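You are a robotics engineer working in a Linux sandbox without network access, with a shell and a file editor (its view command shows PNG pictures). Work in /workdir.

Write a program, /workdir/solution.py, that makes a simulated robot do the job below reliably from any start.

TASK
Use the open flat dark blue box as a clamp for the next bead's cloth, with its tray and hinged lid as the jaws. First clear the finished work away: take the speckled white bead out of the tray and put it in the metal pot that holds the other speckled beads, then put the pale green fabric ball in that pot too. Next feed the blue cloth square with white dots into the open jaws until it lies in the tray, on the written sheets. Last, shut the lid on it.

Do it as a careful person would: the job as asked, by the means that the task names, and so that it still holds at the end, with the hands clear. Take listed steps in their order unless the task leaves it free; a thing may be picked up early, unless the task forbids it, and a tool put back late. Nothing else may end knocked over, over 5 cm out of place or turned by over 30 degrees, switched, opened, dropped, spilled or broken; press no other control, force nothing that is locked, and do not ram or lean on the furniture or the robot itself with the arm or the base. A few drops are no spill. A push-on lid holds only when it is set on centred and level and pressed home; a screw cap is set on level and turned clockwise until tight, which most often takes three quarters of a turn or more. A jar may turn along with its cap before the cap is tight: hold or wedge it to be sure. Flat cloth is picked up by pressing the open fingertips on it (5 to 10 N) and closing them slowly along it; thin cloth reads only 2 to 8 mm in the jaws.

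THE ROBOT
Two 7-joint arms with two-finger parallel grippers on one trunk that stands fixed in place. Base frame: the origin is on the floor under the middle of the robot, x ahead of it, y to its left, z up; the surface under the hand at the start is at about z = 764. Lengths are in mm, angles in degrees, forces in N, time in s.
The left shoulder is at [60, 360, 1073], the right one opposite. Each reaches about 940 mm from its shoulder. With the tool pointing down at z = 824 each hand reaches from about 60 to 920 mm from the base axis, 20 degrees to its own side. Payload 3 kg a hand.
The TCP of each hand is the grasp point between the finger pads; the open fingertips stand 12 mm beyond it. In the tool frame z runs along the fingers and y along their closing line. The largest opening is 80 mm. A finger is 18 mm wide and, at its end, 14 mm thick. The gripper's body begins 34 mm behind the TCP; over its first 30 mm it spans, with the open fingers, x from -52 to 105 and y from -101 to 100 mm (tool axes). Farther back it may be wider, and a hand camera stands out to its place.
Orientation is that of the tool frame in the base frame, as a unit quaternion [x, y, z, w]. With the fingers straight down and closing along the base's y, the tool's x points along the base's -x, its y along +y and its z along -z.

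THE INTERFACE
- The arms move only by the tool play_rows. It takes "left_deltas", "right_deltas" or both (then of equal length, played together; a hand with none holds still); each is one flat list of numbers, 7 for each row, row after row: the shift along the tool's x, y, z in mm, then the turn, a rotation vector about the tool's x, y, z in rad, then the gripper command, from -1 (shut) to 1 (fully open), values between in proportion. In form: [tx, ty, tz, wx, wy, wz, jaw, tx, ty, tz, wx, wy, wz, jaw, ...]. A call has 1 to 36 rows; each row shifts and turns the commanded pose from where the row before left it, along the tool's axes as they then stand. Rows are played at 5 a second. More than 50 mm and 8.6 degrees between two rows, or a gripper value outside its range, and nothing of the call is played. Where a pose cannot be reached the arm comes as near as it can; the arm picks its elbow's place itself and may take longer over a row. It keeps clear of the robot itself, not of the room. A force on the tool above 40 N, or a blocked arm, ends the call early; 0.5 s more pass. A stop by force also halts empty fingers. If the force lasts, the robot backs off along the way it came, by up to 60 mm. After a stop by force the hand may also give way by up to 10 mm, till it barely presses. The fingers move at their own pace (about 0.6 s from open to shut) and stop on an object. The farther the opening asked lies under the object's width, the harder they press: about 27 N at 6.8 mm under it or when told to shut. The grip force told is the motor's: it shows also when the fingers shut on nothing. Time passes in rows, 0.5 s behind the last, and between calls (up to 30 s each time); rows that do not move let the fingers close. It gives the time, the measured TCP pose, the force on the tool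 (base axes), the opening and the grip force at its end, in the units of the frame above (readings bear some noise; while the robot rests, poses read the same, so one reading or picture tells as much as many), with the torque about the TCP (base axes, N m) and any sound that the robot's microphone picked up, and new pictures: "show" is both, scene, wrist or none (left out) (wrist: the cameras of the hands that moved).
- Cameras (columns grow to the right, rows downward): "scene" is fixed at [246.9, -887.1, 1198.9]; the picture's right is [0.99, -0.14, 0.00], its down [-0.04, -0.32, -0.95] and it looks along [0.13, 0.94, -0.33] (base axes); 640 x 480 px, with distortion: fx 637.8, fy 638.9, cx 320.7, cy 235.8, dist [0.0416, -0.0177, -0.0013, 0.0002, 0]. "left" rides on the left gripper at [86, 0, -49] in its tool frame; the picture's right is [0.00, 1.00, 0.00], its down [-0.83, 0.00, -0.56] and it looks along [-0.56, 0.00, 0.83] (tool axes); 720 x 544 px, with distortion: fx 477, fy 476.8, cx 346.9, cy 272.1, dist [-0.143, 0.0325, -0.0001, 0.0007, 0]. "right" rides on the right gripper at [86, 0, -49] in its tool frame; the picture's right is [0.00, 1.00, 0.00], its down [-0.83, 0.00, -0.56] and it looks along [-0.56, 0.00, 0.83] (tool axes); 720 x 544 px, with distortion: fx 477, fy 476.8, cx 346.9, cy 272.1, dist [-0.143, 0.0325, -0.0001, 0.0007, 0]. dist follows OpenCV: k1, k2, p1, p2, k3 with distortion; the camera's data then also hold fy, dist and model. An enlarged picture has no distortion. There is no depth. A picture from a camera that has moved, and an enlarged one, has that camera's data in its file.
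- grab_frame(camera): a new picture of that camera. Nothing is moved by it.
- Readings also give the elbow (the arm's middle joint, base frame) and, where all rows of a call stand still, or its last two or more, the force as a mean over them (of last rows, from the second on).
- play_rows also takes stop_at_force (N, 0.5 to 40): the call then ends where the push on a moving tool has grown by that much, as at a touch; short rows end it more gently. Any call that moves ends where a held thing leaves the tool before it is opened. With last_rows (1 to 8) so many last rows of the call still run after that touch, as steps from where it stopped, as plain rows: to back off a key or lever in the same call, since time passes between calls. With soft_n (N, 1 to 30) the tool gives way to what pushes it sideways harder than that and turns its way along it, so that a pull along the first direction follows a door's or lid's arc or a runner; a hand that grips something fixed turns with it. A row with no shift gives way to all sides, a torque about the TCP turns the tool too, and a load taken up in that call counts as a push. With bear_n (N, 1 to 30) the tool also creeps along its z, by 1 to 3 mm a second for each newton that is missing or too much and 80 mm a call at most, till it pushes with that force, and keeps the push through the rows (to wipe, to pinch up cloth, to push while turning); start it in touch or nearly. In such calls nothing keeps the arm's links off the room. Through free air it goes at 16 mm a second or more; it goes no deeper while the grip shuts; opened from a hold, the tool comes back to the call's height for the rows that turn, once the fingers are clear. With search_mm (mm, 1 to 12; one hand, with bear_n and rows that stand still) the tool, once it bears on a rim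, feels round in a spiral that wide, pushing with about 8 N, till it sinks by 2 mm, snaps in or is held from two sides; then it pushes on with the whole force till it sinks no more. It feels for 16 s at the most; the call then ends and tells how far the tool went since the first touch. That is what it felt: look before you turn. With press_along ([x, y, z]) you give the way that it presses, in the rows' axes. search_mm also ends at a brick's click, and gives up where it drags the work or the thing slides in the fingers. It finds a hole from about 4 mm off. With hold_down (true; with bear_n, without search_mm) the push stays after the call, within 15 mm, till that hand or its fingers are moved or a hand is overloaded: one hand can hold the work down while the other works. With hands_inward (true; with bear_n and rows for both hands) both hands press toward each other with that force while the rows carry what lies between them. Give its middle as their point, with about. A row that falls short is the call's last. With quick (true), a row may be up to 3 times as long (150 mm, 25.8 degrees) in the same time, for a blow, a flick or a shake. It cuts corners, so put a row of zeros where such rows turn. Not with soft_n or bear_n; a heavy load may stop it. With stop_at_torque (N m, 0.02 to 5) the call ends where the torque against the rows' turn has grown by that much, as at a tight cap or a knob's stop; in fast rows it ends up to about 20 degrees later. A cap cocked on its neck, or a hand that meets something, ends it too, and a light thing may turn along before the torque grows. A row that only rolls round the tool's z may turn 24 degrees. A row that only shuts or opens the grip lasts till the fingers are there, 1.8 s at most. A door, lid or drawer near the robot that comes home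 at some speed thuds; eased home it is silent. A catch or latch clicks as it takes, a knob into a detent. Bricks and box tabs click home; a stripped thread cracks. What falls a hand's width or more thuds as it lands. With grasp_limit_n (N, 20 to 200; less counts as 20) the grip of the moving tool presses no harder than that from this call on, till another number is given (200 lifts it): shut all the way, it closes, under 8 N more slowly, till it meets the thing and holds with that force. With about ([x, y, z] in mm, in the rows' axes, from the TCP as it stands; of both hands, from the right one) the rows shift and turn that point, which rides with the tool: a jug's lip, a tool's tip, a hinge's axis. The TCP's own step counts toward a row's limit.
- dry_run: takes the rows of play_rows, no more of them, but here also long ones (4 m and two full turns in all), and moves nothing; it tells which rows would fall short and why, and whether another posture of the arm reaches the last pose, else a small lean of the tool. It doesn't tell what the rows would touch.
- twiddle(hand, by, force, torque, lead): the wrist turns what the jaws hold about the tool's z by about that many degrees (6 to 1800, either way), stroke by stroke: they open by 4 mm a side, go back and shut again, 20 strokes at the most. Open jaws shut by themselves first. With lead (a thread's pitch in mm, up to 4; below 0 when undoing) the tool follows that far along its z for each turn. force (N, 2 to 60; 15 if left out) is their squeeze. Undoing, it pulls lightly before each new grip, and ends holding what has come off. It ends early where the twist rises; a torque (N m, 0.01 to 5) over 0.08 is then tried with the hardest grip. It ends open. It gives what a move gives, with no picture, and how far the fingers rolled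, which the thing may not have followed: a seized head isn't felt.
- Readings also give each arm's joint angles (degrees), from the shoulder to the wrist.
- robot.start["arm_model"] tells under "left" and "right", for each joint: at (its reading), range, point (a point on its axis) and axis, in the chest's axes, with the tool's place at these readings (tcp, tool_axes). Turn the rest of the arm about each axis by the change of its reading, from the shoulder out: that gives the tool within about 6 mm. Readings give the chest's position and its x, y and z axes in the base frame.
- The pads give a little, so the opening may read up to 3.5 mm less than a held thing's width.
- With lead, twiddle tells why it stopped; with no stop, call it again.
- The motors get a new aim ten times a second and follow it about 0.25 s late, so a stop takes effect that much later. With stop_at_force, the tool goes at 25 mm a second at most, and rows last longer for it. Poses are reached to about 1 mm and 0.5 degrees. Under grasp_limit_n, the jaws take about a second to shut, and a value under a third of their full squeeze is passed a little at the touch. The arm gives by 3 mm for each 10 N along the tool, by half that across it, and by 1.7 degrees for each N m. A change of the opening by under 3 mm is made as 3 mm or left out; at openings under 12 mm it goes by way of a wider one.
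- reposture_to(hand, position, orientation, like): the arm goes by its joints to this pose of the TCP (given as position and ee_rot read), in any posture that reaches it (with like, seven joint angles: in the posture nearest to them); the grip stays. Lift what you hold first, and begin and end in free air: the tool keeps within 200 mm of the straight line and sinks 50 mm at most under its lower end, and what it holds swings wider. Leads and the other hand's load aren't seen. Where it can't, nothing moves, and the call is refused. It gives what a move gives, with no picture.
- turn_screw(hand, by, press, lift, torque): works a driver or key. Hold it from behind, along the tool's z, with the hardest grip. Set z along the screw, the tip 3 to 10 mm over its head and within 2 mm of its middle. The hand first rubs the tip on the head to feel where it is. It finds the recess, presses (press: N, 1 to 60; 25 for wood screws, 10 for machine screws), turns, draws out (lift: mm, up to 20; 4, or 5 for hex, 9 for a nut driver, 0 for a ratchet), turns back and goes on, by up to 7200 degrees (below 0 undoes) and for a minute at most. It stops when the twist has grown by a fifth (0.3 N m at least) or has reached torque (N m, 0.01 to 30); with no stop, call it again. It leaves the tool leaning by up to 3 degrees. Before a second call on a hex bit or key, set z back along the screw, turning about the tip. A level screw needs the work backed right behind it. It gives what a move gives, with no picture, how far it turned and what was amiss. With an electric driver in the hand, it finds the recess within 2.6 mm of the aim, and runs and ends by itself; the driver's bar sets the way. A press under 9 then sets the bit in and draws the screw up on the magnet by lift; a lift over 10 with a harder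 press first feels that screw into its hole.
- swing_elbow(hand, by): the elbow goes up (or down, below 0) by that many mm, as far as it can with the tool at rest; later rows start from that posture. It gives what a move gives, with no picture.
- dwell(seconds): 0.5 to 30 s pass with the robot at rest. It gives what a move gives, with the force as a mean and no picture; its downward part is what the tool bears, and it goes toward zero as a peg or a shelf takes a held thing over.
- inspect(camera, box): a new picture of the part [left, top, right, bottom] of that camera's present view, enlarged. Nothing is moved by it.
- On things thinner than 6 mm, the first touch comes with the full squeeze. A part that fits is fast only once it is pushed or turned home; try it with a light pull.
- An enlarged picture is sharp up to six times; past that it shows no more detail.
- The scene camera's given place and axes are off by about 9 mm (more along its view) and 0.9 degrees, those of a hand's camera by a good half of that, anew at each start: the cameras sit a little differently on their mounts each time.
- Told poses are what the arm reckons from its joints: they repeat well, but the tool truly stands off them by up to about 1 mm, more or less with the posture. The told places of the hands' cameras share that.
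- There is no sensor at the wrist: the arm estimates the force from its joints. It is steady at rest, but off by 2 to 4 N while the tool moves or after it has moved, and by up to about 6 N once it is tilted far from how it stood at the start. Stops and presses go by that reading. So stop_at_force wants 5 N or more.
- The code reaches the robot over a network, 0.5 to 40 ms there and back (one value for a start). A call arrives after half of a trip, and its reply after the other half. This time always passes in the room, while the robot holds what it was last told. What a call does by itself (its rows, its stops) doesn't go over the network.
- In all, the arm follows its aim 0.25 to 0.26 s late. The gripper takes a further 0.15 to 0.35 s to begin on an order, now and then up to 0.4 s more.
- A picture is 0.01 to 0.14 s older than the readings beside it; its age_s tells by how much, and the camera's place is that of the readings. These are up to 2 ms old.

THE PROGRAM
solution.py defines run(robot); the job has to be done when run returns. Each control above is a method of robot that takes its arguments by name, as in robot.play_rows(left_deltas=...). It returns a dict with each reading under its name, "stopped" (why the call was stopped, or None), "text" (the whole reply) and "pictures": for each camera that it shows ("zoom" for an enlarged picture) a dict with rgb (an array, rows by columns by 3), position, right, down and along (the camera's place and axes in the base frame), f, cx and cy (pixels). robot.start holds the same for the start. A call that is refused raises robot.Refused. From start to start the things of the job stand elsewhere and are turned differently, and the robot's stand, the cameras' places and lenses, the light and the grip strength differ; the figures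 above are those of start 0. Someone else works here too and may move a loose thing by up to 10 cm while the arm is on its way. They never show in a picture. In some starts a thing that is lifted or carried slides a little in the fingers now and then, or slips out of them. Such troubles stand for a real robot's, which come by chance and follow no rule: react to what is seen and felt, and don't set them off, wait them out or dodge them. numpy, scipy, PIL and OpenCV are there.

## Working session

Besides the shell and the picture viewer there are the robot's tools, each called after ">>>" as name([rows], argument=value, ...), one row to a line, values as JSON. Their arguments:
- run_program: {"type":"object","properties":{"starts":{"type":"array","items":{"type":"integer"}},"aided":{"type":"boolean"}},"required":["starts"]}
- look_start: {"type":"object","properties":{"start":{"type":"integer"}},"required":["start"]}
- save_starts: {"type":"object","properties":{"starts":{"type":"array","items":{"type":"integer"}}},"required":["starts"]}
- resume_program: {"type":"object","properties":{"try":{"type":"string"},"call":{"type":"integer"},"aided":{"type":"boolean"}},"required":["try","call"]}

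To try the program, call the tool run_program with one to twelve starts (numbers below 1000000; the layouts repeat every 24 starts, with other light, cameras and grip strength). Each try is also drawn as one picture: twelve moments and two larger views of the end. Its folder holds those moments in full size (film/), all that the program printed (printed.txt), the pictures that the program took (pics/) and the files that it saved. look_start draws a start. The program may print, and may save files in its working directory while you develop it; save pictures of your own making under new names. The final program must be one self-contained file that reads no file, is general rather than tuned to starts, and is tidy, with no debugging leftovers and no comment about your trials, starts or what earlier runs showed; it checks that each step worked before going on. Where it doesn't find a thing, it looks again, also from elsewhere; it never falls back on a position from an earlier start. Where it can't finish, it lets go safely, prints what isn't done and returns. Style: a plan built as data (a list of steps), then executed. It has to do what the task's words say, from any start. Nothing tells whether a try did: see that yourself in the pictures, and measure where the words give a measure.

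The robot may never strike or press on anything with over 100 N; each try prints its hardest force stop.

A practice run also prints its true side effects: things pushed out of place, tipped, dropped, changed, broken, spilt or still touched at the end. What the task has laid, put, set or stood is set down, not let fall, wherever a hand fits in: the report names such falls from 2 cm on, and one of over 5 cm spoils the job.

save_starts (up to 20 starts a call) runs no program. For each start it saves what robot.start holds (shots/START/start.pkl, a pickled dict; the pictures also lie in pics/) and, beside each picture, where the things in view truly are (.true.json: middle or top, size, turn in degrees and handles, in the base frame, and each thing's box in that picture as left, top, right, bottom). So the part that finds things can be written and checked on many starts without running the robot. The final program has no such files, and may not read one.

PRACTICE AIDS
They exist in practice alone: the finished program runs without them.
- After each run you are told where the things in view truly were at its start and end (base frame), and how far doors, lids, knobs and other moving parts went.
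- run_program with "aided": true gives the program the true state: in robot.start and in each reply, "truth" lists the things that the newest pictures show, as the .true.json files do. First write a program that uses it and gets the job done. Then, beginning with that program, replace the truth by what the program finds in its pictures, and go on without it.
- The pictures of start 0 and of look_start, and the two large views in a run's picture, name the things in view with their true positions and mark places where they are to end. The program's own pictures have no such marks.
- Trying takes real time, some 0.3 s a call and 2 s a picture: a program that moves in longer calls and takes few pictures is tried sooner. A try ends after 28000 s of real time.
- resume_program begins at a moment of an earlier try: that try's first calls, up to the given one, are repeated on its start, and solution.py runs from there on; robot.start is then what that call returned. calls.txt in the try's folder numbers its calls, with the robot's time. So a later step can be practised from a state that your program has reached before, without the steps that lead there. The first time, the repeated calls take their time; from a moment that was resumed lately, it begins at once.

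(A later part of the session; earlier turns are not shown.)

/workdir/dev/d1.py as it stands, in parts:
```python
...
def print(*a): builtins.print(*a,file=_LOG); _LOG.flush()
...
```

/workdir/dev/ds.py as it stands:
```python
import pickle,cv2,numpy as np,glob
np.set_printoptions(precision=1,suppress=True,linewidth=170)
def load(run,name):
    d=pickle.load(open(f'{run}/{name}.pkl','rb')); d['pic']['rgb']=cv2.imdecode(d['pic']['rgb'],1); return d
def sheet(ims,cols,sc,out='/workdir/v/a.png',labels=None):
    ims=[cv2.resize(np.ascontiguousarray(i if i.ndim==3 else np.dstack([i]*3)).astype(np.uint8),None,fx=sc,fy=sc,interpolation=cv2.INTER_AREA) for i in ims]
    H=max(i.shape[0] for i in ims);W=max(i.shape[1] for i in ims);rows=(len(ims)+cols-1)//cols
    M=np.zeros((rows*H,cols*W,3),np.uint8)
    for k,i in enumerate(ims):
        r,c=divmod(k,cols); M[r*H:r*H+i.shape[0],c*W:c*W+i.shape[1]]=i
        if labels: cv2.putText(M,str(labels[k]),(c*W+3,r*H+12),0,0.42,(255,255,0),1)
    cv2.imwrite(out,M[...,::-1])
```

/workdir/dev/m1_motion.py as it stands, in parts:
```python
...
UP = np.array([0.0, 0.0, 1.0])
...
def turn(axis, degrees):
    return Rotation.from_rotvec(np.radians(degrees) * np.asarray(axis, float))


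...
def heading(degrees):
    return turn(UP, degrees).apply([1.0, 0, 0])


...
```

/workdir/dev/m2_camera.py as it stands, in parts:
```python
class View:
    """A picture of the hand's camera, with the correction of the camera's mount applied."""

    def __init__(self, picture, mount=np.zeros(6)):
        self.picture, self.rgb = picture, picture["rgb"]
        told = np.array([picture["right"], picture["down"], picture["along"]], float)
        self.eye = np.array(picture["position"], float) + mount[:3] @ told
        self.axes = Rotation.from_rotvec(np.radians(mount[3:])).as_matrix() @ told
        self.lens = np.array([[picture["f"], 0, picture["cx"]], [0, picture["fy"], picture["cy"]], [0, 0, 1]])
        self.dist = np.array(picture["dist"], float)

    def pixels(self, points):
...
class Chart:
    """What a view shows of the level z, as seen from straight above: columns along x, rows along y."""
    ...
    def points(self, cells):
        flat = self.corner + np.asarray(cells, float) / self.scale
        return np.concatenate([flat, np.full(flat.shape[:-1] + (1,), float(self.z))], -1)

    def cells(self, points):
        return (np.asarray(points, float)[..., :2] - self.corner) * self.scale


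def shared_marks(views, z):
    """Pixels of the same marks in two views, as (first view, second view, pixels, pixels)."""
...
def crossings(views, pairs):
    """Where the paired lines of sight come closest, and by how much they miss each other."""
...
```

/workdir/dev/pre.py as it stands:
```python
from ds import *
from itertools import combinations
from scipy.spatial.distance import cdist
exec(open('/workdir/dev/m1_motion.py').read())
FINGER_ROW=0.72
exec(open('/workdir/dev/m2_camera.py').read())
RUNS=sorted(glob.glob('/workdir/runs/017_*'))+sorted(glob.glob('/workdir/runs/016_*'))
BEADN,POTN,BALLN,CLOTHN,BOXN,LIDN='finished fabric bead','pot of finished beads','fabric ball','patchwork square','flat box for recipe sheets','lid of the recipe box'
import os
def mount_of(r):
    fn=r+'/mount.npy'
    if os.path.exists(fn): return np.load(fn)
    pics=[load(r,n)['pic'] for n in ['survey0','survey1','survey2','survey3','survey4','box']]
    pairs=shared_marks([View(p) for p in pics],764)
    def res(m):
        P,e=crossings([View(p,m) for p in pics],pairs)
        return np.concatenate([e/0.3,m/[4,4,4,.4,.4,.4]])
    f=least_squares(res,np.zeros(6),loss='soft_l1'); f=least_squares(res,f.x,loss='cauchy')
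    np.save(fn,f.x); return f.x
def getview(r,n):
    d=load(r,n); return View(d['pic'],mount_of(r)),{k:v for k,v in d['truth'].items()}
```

View /workdir/v/a.png

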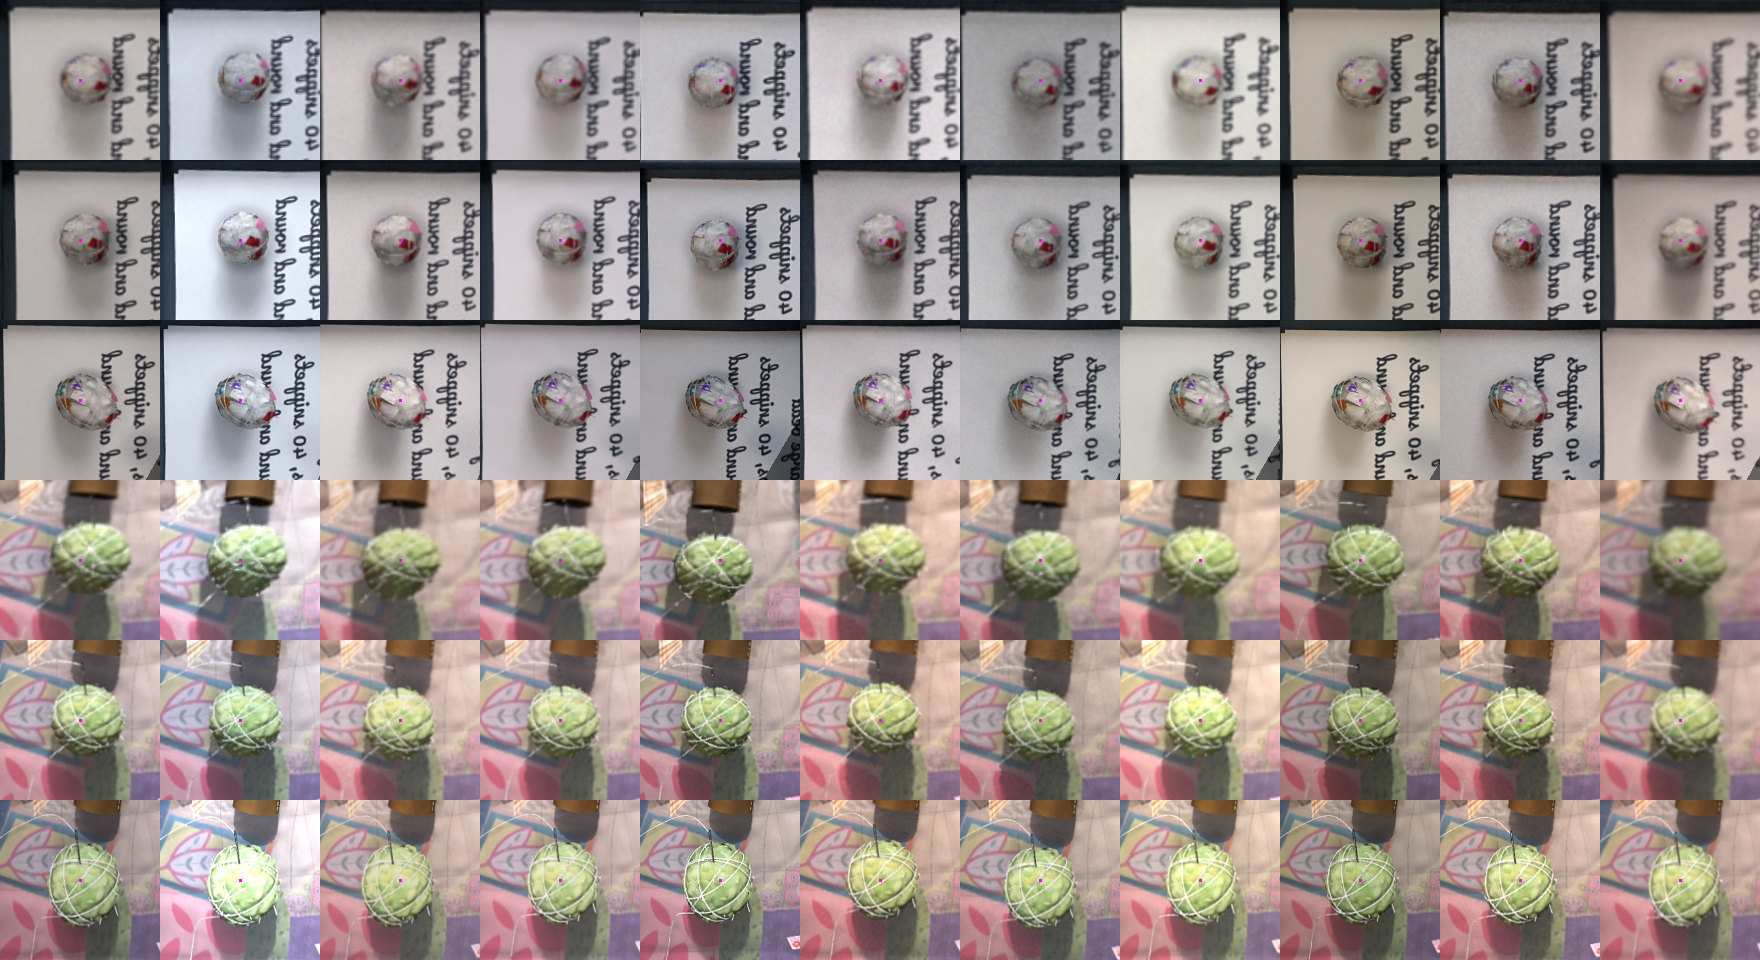

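```bash
cd /workdir/dev; cat > t.py <<'E'
from pre import *
import matplotlib
ims=[]
for r in [RUNS[0],RUNS[1],RUNS[8]]:
  for n in ['survey2','survey3','box3','shut']:
    v,T=getview(r,n)
    im=cv2.GaussianBlur(v.rgb.astype(np.float32),(0,0),1.0)+4
    b=np.log(im[...,2]/im[...,0]); u=np.log(im[...,0]/im[...,1])
    out=(v.rgb*0.6).astype(np.uint8)
    out[(b>0.14)&(u<-0.08)]=(0,200,0); out[b>0.6]=(255,0,0)
    ims.append(out)
sheet(ims,4,0.62)
E
sed -i '/matplotlib/d' t.py; python t.py
```

```text
(no output)
```

View /workdir/v/a.png

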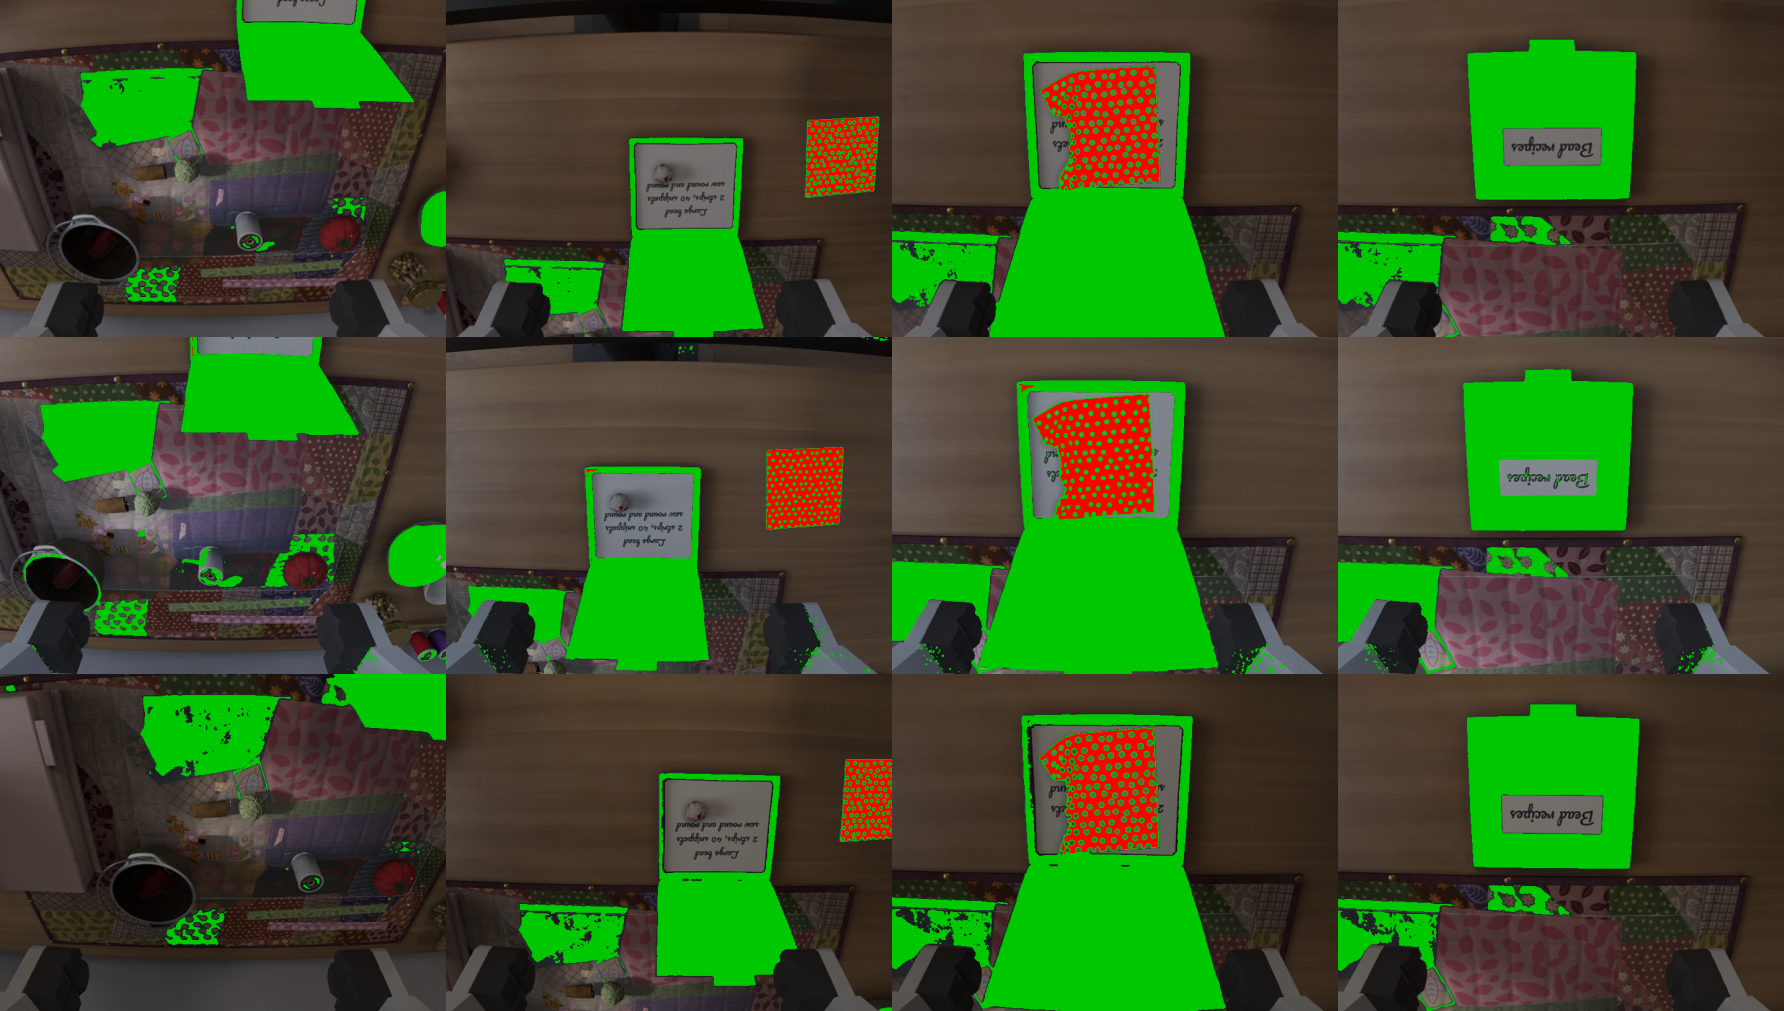

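```bash
cd /workdir/dev; cat > m3_find.py <<'E'


class Frame:
    """A place on the desk and a heading."""

    def __init__(self, x, y, yaw):
        self.centre, self.yaw = np.array([x, y, 0.0]), yaw

    def world(self, points):
        return self.centre + turn(UP, self.yaw).apply(np.array(points, float))

    def local(self, points):
        return turn(UP, -self.yaw).apply(np.array(points, float) - self.centre)


def grid(reach, scale):
    steps = np.arange(-int(reach * scale), int(reach * scale) + 1) / scale
    return np.meshgrid(steps, steps)


def band(chart, inner, outer):
    """A kernel that averages over a ring (or, from 0, over a disc)."""
    radius = np.hypot(*grid(outer, chart.scale))
    inside = (radius >= inner) & (radius <= outer)
    return (inside / inside.sum()).astype(np.float32)


def averaged(image, kernel):
    return cv2.filter2D(image.astype(np.float32), -1, kernel, borderType=cv2.BORDER_CONSTANT)


def peaks(chart, score, least, spacing):
    """The local maxima of a score as (score, point), the best first."""
    score, found = score.copy(), []
    while len(found) < 6:
        _, best, _, cell = cv2.minMaxLoc(score)
        if best < least:
            break
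        found.append((best, chart.points(cell)))
        cv2.circle(score, cell, int(spacing * chart.scale), -1, -1)
    return found


def tints(chart):
    """Brightness, and how much red and blue there is beside green (as logarithms)."""
    rgb = cv2.GaussianBlur(chart.rgb.astype(np.float32), (0, 0), 0.6 * chart.scale) + 4
    return rgb[..., 1], np.log(rgb[..., 0] / rgb[..., 1]), np.log(rgb[..., 2] / rgb[..., 1])


def cloth_cells(chart):
    """The largest patch of strong blue with white dots, or None."""
    light, red, blue = tints(chart)
    strong = ((blue - red > 0.6) & (blue > 0.28) & chart.seen).astype(np.uint8)
    whole = cv2.morphologyEx(strong, cv2.MORPH_CLOSE, (band(chart, 0, 5) > 0).astype(np.uint8))
    count, labels, stats, _ = cv2.connectedComponentsWithStats(whole)
    for label in 1 + np.argsort(-stats[1:, cv2.CC_STAT_AREA])[:4]:
        patch = labels == label
        dots = patch & (light > 1.35 * np.median(light[patch & (strong > 0)]))
        if patch.sum() > 900 * chart.scale ** 2 and cv2.connectedComponents(dots.astype(np.uint8))[0] > 8:
            return patch
    return None


def box_cells(chart):
    _, red, blue = tints(chart)
    cloth = cloth_cells(chart)
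    teal = (blue - red > 0.13) & (red < -0.07) & chart.seen
    return teal if cloth is None else teal & ~cloth


def find_box(view):
    """The frame of the open box, with x pointing to its hinge, or None."""
    chart = Chart(view, WALL_TOP, scale=0.4)
    teal = (2.0 * box_cells(chart) - 1).astype(np.float32) * chart.seen
    across, along = grid(125, chart.scale)
    best = (0.6, None)
    for yaw in range(-180, 180, 5):
        cos, sin = np.cos(np.radians(yaw)), np.sin(np.radians(yaw))
        x, y = cos * across + sin * along, cos * along - sin * across
        out = np.maximum(abs(x) - BOX[0], abs(y) - BOX[1])
        parts = (((out > -7) & (out < -1), 0.35), ((out < -16), -0.2), ((out > 4) & (out < 14) & (x < 40), -0.25),
                 ((x > BOX[0]) & (x < BOX[0] + 22) & (abs(y) < BOX[1] - 10), 0.2))
        _, score, _, cell = cv2.minMaxLoc(averaged(teal, sum(part * weight / part.sum() for part, weight in parts)))
        if score > best[0]:
            best = (score, [*chart.points(cell)[:2], yaw])
    return best[1] and fit_walls(view, best[1])


def fit_walls(view, guess):
    """Lays the outline of the front and side walls on the edges in the picture."""
    steps = np.linspace(-0.9, 0.9, 19)
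    edge = np.array([[-1, s, 0] for s in steps] + [[s, side, 0] for side in (-1, 1) for s in steps[:15]])
    normals = np.trunc(edge)
    edge = edge * [*BOX, 0]
    facing = np.sum((Frame(*guess).local(view.eye) - edge) * normals, axis=1) > 0
    edge[:, 2] = np.where(facing, TABLE, WALL_TOP)
    blueness = cv2.GaussianBlur(view.rgb[..., 2].astype(np.float32) - view.rgb[..., 0], (0, 0), 1.2)

    def misfit(pose, gap):
        inner, outer = (map_coordinates(blueness, view.pixels(Frame(*pose).world(edge + normals * shift)).T[::-1],
                                        order=1) for shift in (-gap, gap))
        return -np.sum(np.clip(inner - outer, 0, None))

    for gap in (4, 2, 1):
        simplex = guess + np.vstack([np.zeros(3), gap * np.eye(3)])
        guess = minimize(misfit, guess, (gap,), "Nelder-Mead", options={"initial_simplex": simplex, "xatol": 0.05}).x
    return Frame(*guess)


def find_cloth(view, z=TABLE):
    """The points of the cloth's outline, or None."""
    chart = Chart(view, z, reach=330, scale=1.5)
    patch = cloth_cells(chart)
    if patch is None:
        return None
    outline = max(cv2.findContours(patch.astype(np.uint8), cv2.RETR_EXTERNAL, cv2.CHAIN_APPROX_NONE)[0], key=len)
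    return chart.points(outline[:, 0])


def roundness(chart, radius):
    """How well the edges round each cell follow a circle of that radius."""
    image = cv2.GaussianBlur(np.log(chart.rgb.astype(np.float32) + 15), (0, 0), 0.7 * chart.scale)
    slopes = [cv2.Sobel(image, -1, *order) * chart.scale / 8 for order in ((1, 0), (0, 1))]
    doubled = np.sum((slopes[0] + 1j * slopes[1]) ** 2, axis=2)
    doubled = doubled / (abs(doubled) + 0.002) * chart.seen
    ring = band(chart, radius - 1.5, radius + 1.5)
    x, y = grid(radius + 1.5, chart.scale)
    twice = 2 * np.arctan2(y, x)
    return averaged(doubled.real, ring * np.cos(twice)) + averaged(doubled.imag, ring * np.sin(twice))
E
cat >> pre.py <<'E'
from scipy.optimize import minimize
from scipy.ndimage import map_coordinates
TABLE,WALL_TOP,BOX=760,772,(67.5,74)
exec(open('/workdir/dev/m3_find.py').read())
E
cat > t.py <<'E'
from pre import *
import time
for r in RUNS:
    s=[];t=time.time()
    for n in ['survey0','survey1','survey2','survey3','box','beadhover','box2','box3','shut']:
        v,T=getview(r,n); f=find_box(v)
        s.append('-' if f is None else '%+.1f %+.1f %+.1f'%(*(f.centre[:2]-T[BOXN]['centre'][:2]),f.yaw))
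    for n in ['survey3','survey4','cloth']:
        v,T=getview(r,n); o=find_cloth(v)
        if o is None: s.append('-'); continue
        (x,y),(w,h),a=cv2.minAreaRect(o[:,:2].astype(np.float32)); c=T[CLOTHN]['centre']
        s.append('C %+.1f %+.1f %.0fx%.0f'%(x-c[0],y-c[1],w,h))
    print(r[-9:],'|'.join(s),round(time.time()-t,1))
E
python t.py
```

```text
7_start10 -|-|-|+3.0 -0.6 +0.0|+2.3 -0.5 -0.1|-|+2.6 -0.3 -0.0|+2.6 -0.7 -0.1|-|C +3.0 +0.9 108x108|C +2.3 +0.8 107x107|C +2.8 -0.2 109x110 2.9
_start100 -|+1.8 -0.4 -0.2|-|+2.2 -1.4 +0.1|+1.6 -1.3 +0.0|-|+1.5 -0.3 -0.0|+1.8 -0.4 +0.0|-|C +1.9 -0.5 109x109|C +1.4 -0.8 109x108|C +2.5 -0.3 110x110 2.8
_start104 -|-1.8 +0.6 -0.1|-|-1.3 -0.1 +0.0|-1.8 -0.2 +0.1|-1.9 +0.1 -0.1|-1.9 +0.3 +0.1|-1.9 +0.1 +0.0|-|C -2.0 +1.1 108x108|C -2.1 +0.8 108x108|C -1.6 +0.7 109x109 2.8
_start123 -|+0.7 +0.8 -0.0|-|+0.9 -0.5 +0.0|+0.8 -0.8 +0.2|-|+0.4 -0.1 +0.1|+1.0 -0.3 +0.1|-|C +0.3 +0.3 108x108|C +0.1 +0.3 108x108|C +0.5 -0.2 109x109 2.8
7_start35 -|-|-|-2.2 +0.6 +0.1|-1.3 +2.9 +0.1|-|-1.1 +3.8 +0.0|-0.8 +2.4 -0.1|-|C -3.0 -1.7 107x107|C -1.9 -1.5 107x107|C -0.6 +1.9 107x107 2.7
17_start5 -|-|-|+1.7 -0.9 -0.1|+1.5 -0.8 -0.1|+1.2 -0.6 -0.2|+1.3 -0.6 -0.0|+1.4 -0.8 -0.1|-|C +1.9 -0.1 108x107|C +1.3 -0.2 108x108|C +1.6 -0.3 109x109 2.7
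7_start55 -|+3.0 +2.2 -0.8|-|-1.2 +1.4 +0.2|-1.6 +1.3 -0.0|-1.4 +1.3 +0.1|-1.4 +1.8 +0.1|-1.3 +1.5 +0.1|-|C -1.8 +1.8 108x108|C -1.9 +1.7 108x108|C -1.1 +1.7 109x109 2.8
7_start81 -|-|-|-1.0 +0.4 +0.2|-0.3 +0.8 +0.1|-|-0.3 +0.8 +0.1|-0.2 +0.9 -0.0|-|C -0.9 -10.2 107x86|C -0.5 +0.1 107x106|C +0.2 +1.7 108x108 2.7
16_start0 -|-|-|+1.4 +0.5 -0.1|+1.4 +0.9 -0.0|-|+1.8 +1.2 -0.1|+1.7 +0.8 -0.1|-|C +2.5 -13.8 107x78|C +2.0 +0.1 107x106|C +1.4 +1.3 108x108 2.7
16_start2 -|-|-|-1.0 +0.8 -0.1|-1.1 +0.8 -0.0|-|-1.3 +0.9 -0.0|-0.8 +1.1 -0.0|-|C -1.1 +1.2 108x108|C -1.0 +0.9 108x107|C -1.1 +1.2 108x109 2.6
16_start6 -|-|-|+1.8 +1.5 -0.0|+1.9 +1.3 -0.0|-|+2.1 +1.2 +0.1|+2.2 +1.7 +0.0|-|C +2.0 +2.0 106x106|C +1.7 +1.6 106x105|C +1.7 +2.1 108x108 2.7
```

```bash
cd /workdir/dev; cat > t.py <<'E'
from pre import *
np.set_printoptions(precision=1)
def mk(p,m):
    q=dict(p); q['f']=p['f']*(1+m[6]/100); q['fy']=p['fy']*(1+m[6]/100); q['cx']+=m[7]; q['cy']+=m[8]; q['dist']=np.array(p['dist'])+[m[9]/100,0,0,0,0]
    return View(q,m[:6])
tot={}
for r in RUNS:
    D={n:load(r,n) for n in ['survey0','survey1','survey2','survey3','survey4','box','box2','cloth','clothhover','beadhover']}
    pics=[D[n]['pic'] for n in list(D)[:6]]
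    pairs=shared_marks([View(p) for p in pics],764); out=[]
    for name,sig,zs in [('6',[4,4,4,.4,.4,.4,1e-3,1e-3,1e-3,1e-3],1e9),('6z',[4,4,4,.4,.4,.4,1e-3,1e-3,1e-3,1e-3],4),('7z',[4,4,4,.4,.4,.4,1,1e-3,1e-3,1e-3],4),('10z',[4,4,4,.4,.4,.4,1,3,3,1],4)]:
        def res(m):
            P,e=crossings([mk(p,m) for p in pics],pairs)
            return np.concatenate([e/0.3,(P[:,2]-762.5)/zs,m/sig])
        f=least_squares(res,np.zeros(10),loss='soft_l1',x_scale=sig); f=least_squares(res,f.x,loss='cauchy',x_scale=sig)
        E=[]
        for n in ['survey3','box','box2']:
            b=find_box(mk(D[n]['pic'],f.x)); E.append(b.centre[:2]-D[n]['truth'][BOXN]['centre'][:2])
        for n in ['survey4','cloth']:
            o=find_cloth(mk(D[n]['pic'],f.x)); (x,y),(w,h),a=cv2.minAreaRect(o[:,:2].astype(np.float32)); E.append(np.array([x,y])-D[n]['truth'][CLOTHN]['centre'][:2])
        E=np.array(E); out.append(f'{name} {E.mean(0)} {np.ptp(E,axis=0)} {w:.0f} f{f.x[6]:.1f}'); tot.setdefault(name,[]).append([*np.ptp(E,axis=0),*abs(E).max(0),w])
    print(r[-9:],' | '.join(out))
for k,v in tot.items(): print(k,np.mean(v,0),np.max(v,0))
E
python t.py
```

```text
7_start10 6 [ 2.6 -0.2] [0.6 1.4] 109 f0.0 | 6z [ 2.6 -0.2] [0.5 1.1] 109 f0.0 | 7z [ 2.6 -0.2] [0.5 1.1] 109 f0.0 | 10z [ 2.6 -0.2] [0.5 1.1] 109 f-0.0
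_start100 6 [ 1.9 -0.8] [1.1 1.1] 110 f0.0 | 6z [ 1.9 -0.8] [1.  1.1] 109 f0.0 | 7z [ 1.9 -0.8] [1.  1.1] 110 f0.2 | 10z [ 1.9 -0.8] [1.1 1.1] 110 f0.3
_start104 6 [-1.8  0.3] [0.8 1. ] 109 f-0.0 | 6z [-1.7  0.3] [0.6 0.8] 109 f0.0 | 7z [-1.7  0.3] [0.6 0.9] 109 f0.1 | 10z [-1.8  0.3] [0.6 0.9] 109 f-0.2
_start123 6 [ 0.5 -0.3] [0.8 1.1] 109 f-0.0 | 6z [ 0.5 -0.3] [0.8 1. ] 109 f0.0 | 7z [ 0.5 -0.3] [0.8 1. ] 109 f0.1 | 10z [0.5 0. ] [1.  0.8] 108 f-0.5
7_start35 6 [-1.4  1.6] [1.6 5.3] 107 f0.0 | 6z [-1.2  1.3] [2.5 2.3] 108 f0.0 | 7z [-1.4  1. ] [2.4 1.8] 109 f1.1 | 10z [-1.4  0.9] [2.6 1.8] 109 f1.2
17_start5 6 [ 1.5 -0.5] [0.4 0.7] 109 f0.0 | 6z [ 1.5 -0.5] [0.3 0.6] 109 f0.0 | 7z [ 1.4 -0.6] [0.5 0.7] 109 f0.3 | 10z [ 1.5 -0.5] [0.4 0.8] 109 f0.0
7_start55 6 [-1.4  1.6] [0.8 0.5] 109 f0.0 | 6z [-1.4  1.6] [0.8 0.5] 109 f0.0 | 7z [-1.5  1.6] [0.8 0.5] 109 f0.2 | 10z [-1.4  1.6] [0.6 0.6] 109 f0.2
7_start81 6 [-0.4  0.7] [1.1 1.7] 108 f-0.0 | 6z [-0.3  0.9] [1.2 0.9] 109 f0.0 | 7z [-0.4  0.9] [1.1 0.8] 109 f0.1 | 10z [-0.5  1.1] [0.8 0.8] 109 f0.3
16_start0 6 [1.6 0.8] [0.6 1.2] 108 f-0.0 | 6z [1.7 0.9] [0.3 0.8] 109 f-0.0 | 7z [1.8 0.9] [0.4 0.9] 108 f-0.2 | 10z [1.6 0.6] [0.4 0.7] 109 f-0.0
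16_start2 6 [-1.1  0.9] [0.3 0.4] 108 f0.0 | 6z [-1.1  1. ] [0.3 0.4] 108 f0.0 | 7z [-1.1  1. ] [0.3 0.4] 109 f0.1 | 10z [-1.  1.] [0.3 0.5] 109 f0.1
16_start6 6 [1.8 1.5] [0.4 0.9] 108 f0.0 | 6z [1.9 1.6] [0.3 0.9] 108 f0.0 | 7z [1.8 1.5] [0.3 0.8] 108 f0.2 | 10z [2.  1.7] [0.3 0.8] 108 f0.0
6 [  0.8   1.4   1.9   1.5 108.6] [  1.6   5.3   3.    3.8 109.7]
6z [  0.8   1.    1.8   1.3 108.7] [  2.5   2.3   2.8   2.2 109.5]
7z [  0.8   0.9   1.9   1.3 108.9] [  2.4   1.8   2.8   2.  109.7]
10z [  0.8   0.9   1.9   1.2 108.9] [  2.6   1.8   2.8   2.2 110. ]
```

```bash
cd /workdir/dev; python - <<'E'
s=open('m2_camera.py').read()
s=s.replace('''    """A picture of the hand's camera, with the correction of the camera's mount applied."""

    def __init__(self, picture, mount=np.zeros(6)):''','''    """A picture of the hand's camera; mount corrects its place (mm), turn (degrees) and focal length (%)."""

    def __init__(self, picture, mount=np.zeros(7)):''')
s=s.replace("np.radians(mount[3:])","np.radians(mount[3:6])")
s=s.replace('''        self.lens = np.array([[picture["f"], 0, picture["cx"]], [0, picture["fy"], picture["cy"]], [0, 0, 1]])
''','''        fx, fy = np.array([picture["f"], picture["fy"]]) * (1 + mount[6] / 100)
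        self.lens = np.array([[fx, 0, picture["cx"]], [0, fy, picture["cy"]], [0, 0, 1]])
''')
s+='''

def calibrate(pictures):
    """The correction of the camera's mount that makes the pictures agree on the marks of the desk."""
    level = (TABLE + MAT) / 2
    pairs = shared_marks([View(picture) for picture in pictures], level)
    mount, spread = np.zeros(7), np.array([4, 4, 4, 0.4, 0.4, 0.4, 1])

    def errors(guess):
        points, misses = crossings([View(picture, guess) for picture in pictures], pairs)
        return np.concatenate([misses / 0.3, (points[:, 2] - level) / 4, guess / spread])

    for loss in ("soft_l1", "cauchy") if pairs else ():
        mount = least_squares(errors, mount, loss=loss, x_scale=spread).x
    return mount
'''
open('m2_camera.py','w').write(s)
s=open('pre.py').read()
a=s.index("    pairs=shared"); b=s.index("def getview")
s=s[:a]+"    m=calibrate(pics); np.save(fn,m); return m\n"+s[b:]
s=s.replace("TABLE,WALL_TOP,BOX=760,772,(67.5,74)\n","").replace("FINGER_ROW=0.72","FINGER_ROW=0.72;TABLE,MAT,WALL_TOP,BOX=760,766,772,(67.5,74)")
open('pre.py','w').write(s)
E
rm ../runs/*/mount.npy
cat > t.py <<'E'
from pre import *
ims=[]
for n in ['beadpot','beadlow','beaddone','ballpot','balllow','balldone']:
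    for r in RUNS[:7]:
        ims.append(load(r,n)['pic']['rgb'])
sheet(ims,7,0.37)
E
python t.py
```

```text
(no output)
```

View /workdir/v/a.png

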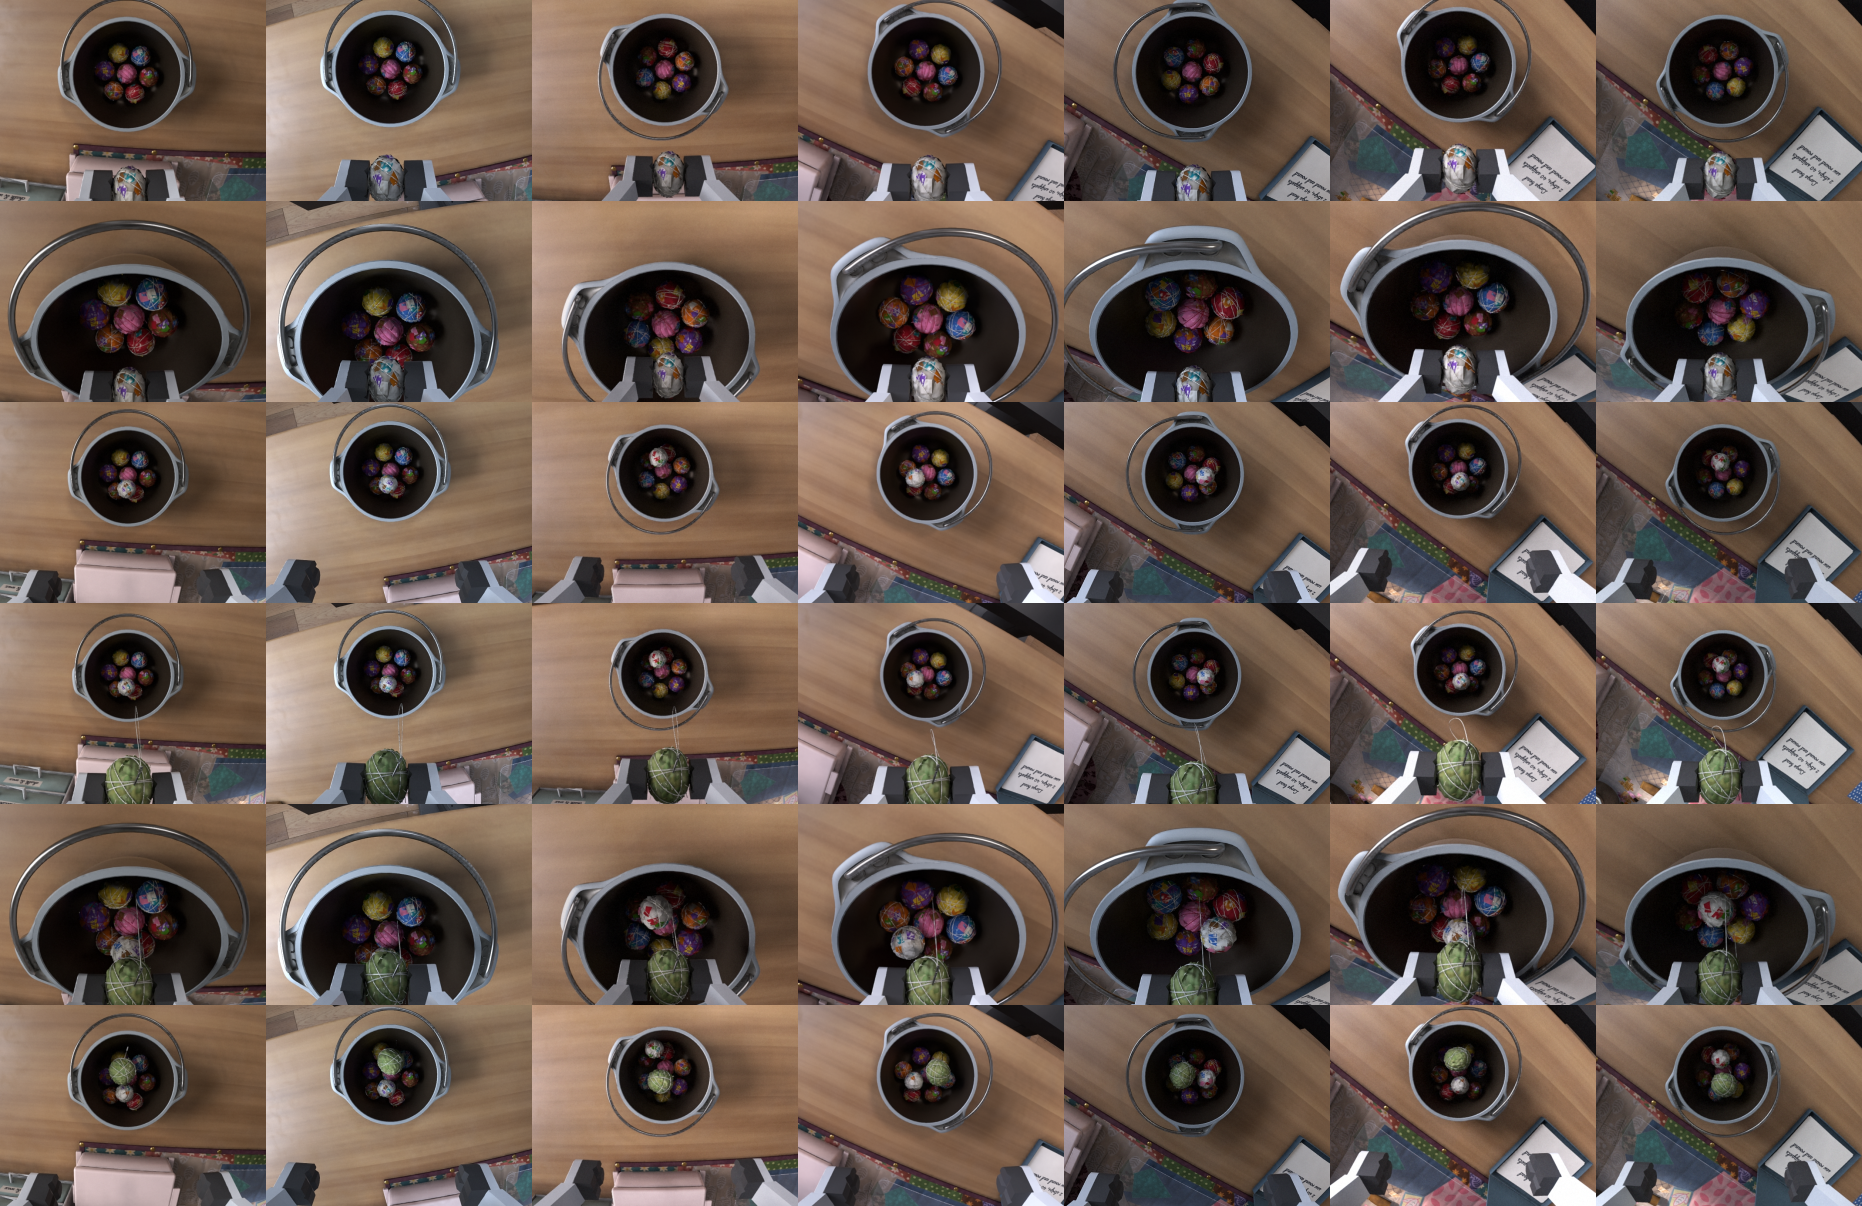

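```bash
cd /workdir/dev; cat >> m3_find.py <<'E'


def white_cells(chart):
    light, red, blue = tints(chart)
    return (abs(red - 0.03) < 0.17) & (abs(blue) < 0.17) & (light > 55) & chart.seen


def green_cells(chart):
    light, red, blue = tints(chart)
    return (red < 0.05) & (blue < -0.13) & (red + blue < -0.2) & (light > 55) & chart.seen


def find_balls(view, thing, z, middle=None, reach=330):
    """The middles of the round things of that size and colour, as (score, point), the best first."""
    chart = Chart(view, z, middle, reach, scale=1.5)
    colour = thing.colour(chart)
    filled = averaged(colour, band(chart, 0, 0.75 * thing.radius))
    score = np.clip(roundness(chart, thing.radius), 0, 1) * filled
    return peaks(chart, score, 0.1, 2 * thing.radius)


def find_pots(view):
    chart = Chart(view, RIM_TOP, reach=330)
    light, red, blue = tints(chart)
    light = np.log(light)
    ring = lambda inner, outer: averaged(light, band(chart, inner, outer))
    pale = (light > cv2.erode(light, np.ones((13, 13))) + 0.6) & (blue - red > -0.2) & chart.seen
    score = averaged(pale, band(chart, RIM - 1.5, RIM + 1.5)) - averaged(pale, band(chart, RIM - 12, RIM - 6))
    return [(s, p, hues(chart, p)) for s, p in peaks(chart, score, 0.3, RIM)]


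def hues(chart, middle):
    hsv = cv2.cvtColor(cv2.GaussianBlur(chart.rgb, (0, 0), 1), cv2.COLOR_RGB2HSV)
    inside = cv2.circle(np.zeros(chart.seen.shape, np.uint8), np.round(chart.cells(middle)).astype(int), RIM - 8, 1, -1)
    vivid = (inside > 0) & chart.seen & (hsv[..., 1] > 100) & (hsv[..., 2] > 35)
    return np.bincount((hsv[..., 0][vivid].astype(int) + 15) // 30 % 6, minlength=6)
E
cat >> pre.py <<'E'
RIM_TOP,RIM=819,58
from types import SimpleNamespace as NS
E
cat > t.py <<'E'
from pre import *
for r in RUNS:
    v,T=getview(r,'balldone'); P=np.array(T[POTN]['centre']); al=load(r,'balldone')['all']
    print(r[-9:],[(t['name'][:11],(np.array(t['centre'])-[*P[:2],0]).tolist()) for t in al if t['name'] in(BALLN,BEADN) and t['centre'][2]>790])
v,T=getview(RUNS[1],'beadpot'); P=np.array(T[POTN]['centre'])
pv=np.array(T['bail of the pot of finished beads']['pivot']); print(P,pv)
ch=Chart(v,819,P,90,4); v2,T=getview(RUNS[1],'beadlow'); ch2=Chart(v2,819,P,90,4)
for c in (ch,ch2):
    for R in (50,60): cv2.circle(c.rgb,(360,360),R*4,(255,0,0),1)
sheet([ch.rgb,ch2.rgb],2,0.8)
for r in RUNS[:3]+RUNS[-3:]:
  for n in ['survey0','survey1','survey2','survey3','beadpot','balldone']:
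    v,T=getview(r,n)
    print(r[-9:],n,[(round(s,2),(p-T.get(POTN,{'centre':0})['centre'])[:2].tolist().__repr__()[:0]+str((p-T.get(POTN,{'centre':0})['centre'])[:2]),h.tolist()) for s,p,h in find_pots(v)])
E
python t.py
```

```text
7_start10 [('fabric ball', [-13.0, -8.0, 801.0])]
_start100 [('fabric ball', [-19.0, 4.0, 799.0])]
_start104 [('finished fa', [-37.0, -13.0, 795.0]), ('fabric ball', [8.0, -5.0, 797.0])]
_start123 [('fabric ball', [-12.0, 11.0, 801.0])]
7_start35 [('finished fa', [-8.0, 16.0, 794.0]), ('fabric ball', [4.0, -14.0, 801.0])]
17_start5 [('fabric ball', [-12.0, -12.0, 801.0])]
7_start55 [('finished fa', [-16.0, -17.0, 794.0]), ('fabric ball', [8.0, 9.0, 799.0])]
7_start81 [('finished fa', [-22.0, -10.0, 793.0]), ('fabric ball', [11.0, 5.0, 798.0])]
16_start0 [('fabric ball', [-17.0, -5.0, 800.0])]
16_start2 [('finished fa', [30.0, 6.0, 796.0]), ('fabric ball', [1.0, 1.0, 804.0])]
16_start6 [('finished fa', [26.0, 4.0, 793.0]), ('fabric ball', [-8.0, -3.0, 797.0])]
[ 306. -409.  790.] [ 314. -411.  819.]
7_start10 survey0 [(0.97, '[ 3.7 -1.7]', [1383, 364, 2, 8, 36, 155])]
7_start10 survey1 []
7_start10 survey2 [(0.39, '[402.5 172.3]', [538, 0, 0, 0, 0, 0])]
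7_start10 survey3 []
7_start10 beadpot [(0.91, '[ 2.8 -1. ]', [1145, 338, 4, 9, 66, 126])]
7_start10 balldone [(0.94, '[ 2.4 -0.5]', [660, 132, 3, 7, 42, 18])]
_start100 survey0 [(0.92, '[ 2.  -2.9]', [993, 382, 5, 20, 150, 353])]
_start100 survey1 [(0.47, '[470.7 201.6]', [1216, 0, 0, 0, 0, 0])]
_start100 survey2 [(0.44, '[470.1 197.5]', [929, 0, 0, 0, 0, 0])]
_start100 survey3 []
_start100 beadpot [(0.89, '[ 2.7 -1.1]', [757, 350, 7, 16, 186, 238])]
_start100 balldone [(0.85, '[ 3.2 -1.3]', [496, 147, 6, 1, 34, 66])]
_start104 survey0 [(0.99, '[-1.5 -0.6]', [1244, 431, 0, 3, 100, 222])]
_start104 survey1 [(0.51, '[439.4 162.1]', [1042, 0, 0, 0, 0, 0])]
_start104 survey2 [(0.46, '[438.4 157. ]', [774, 0, 0, 0, 0, 0])]
_start104 survey3 []
_start104 beadpot [(0.98, '[-1.  -0.1]', [1052, 357, 3, 5, 83, 186])]
_start104 balldone [(0.98, '[-0.8 -0. ]', [690, 209, 5, 7, 5, 164])]
16_start0 survey0 [(0.66, '[2.1 1.7]', [1305, 404, 1, 0, 32, 133])]
16_start0 survey1 [(0.44, '[506.6 176.1]', [1028, 0, 0, 0, 0, 0])]
16_start0 survey2 [(0.71, '[508.1 173.2]', [560, 0, 0, 0, 0, 0])]
16_start0 survey3 []
16_start0 beadpot [(0.99, '[1.1 1.7]', [1255, 401, 2, 2, 24, 131])]
16_start0 balldone [(0.96, '[1.5 2.7]', [592, 418, 0, 0, 1, 123])]
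16_start2 survey0 [(0.98, '[-0.4  1.6]', [1303, 372, 3, 8, 79, 119])]
16_start2 survey1 [(0.68, '[389.8 139.4]', [1132, 0, 0, 0, 0, 0])]
16_start2 survey2 [(0.93, '[390.4 135. ]', [1011, 0, 0, 0, 0, 0])]
16_start2 survey3 []
16_start2 beadpot [(0.92, '[-0.6  1.7]', [1128, 325, 5, 11, 81, 112])]
16_start2 balldone [(0.93, '[-1.7  1.2]', [401, 297, 1, 9, 71, 57])]
16_start6 survey0 [(0.96, '[2.5 0.1]', [2009, 227, 0, 0, 48, 5])]
16_start6 survey1 [(0.98, '[2.4 1.3]', [1883, 317, 0, 0, 59, 8]), (0.65, '[435.4 -64.7]', [927, 0, 0, 0, 0, 0])]
16_start6 survey2 [(0.77, '[435.7 -68.5]', [567, 0, 0, 0, 0, 0])]
16_start6 survey3 [(0.98, '[0.9 1.3]', [1224, 335, 0, 0, 32, 76])]
16_start6 beadpot [(0.96, '[2.2 1.8]', [1568, 275, 1, 0, 31, 38])]
16_start6 balldone [(1.0, '[2.2 1.4]', [547, 162, 0, 0, 6, 0])]
```

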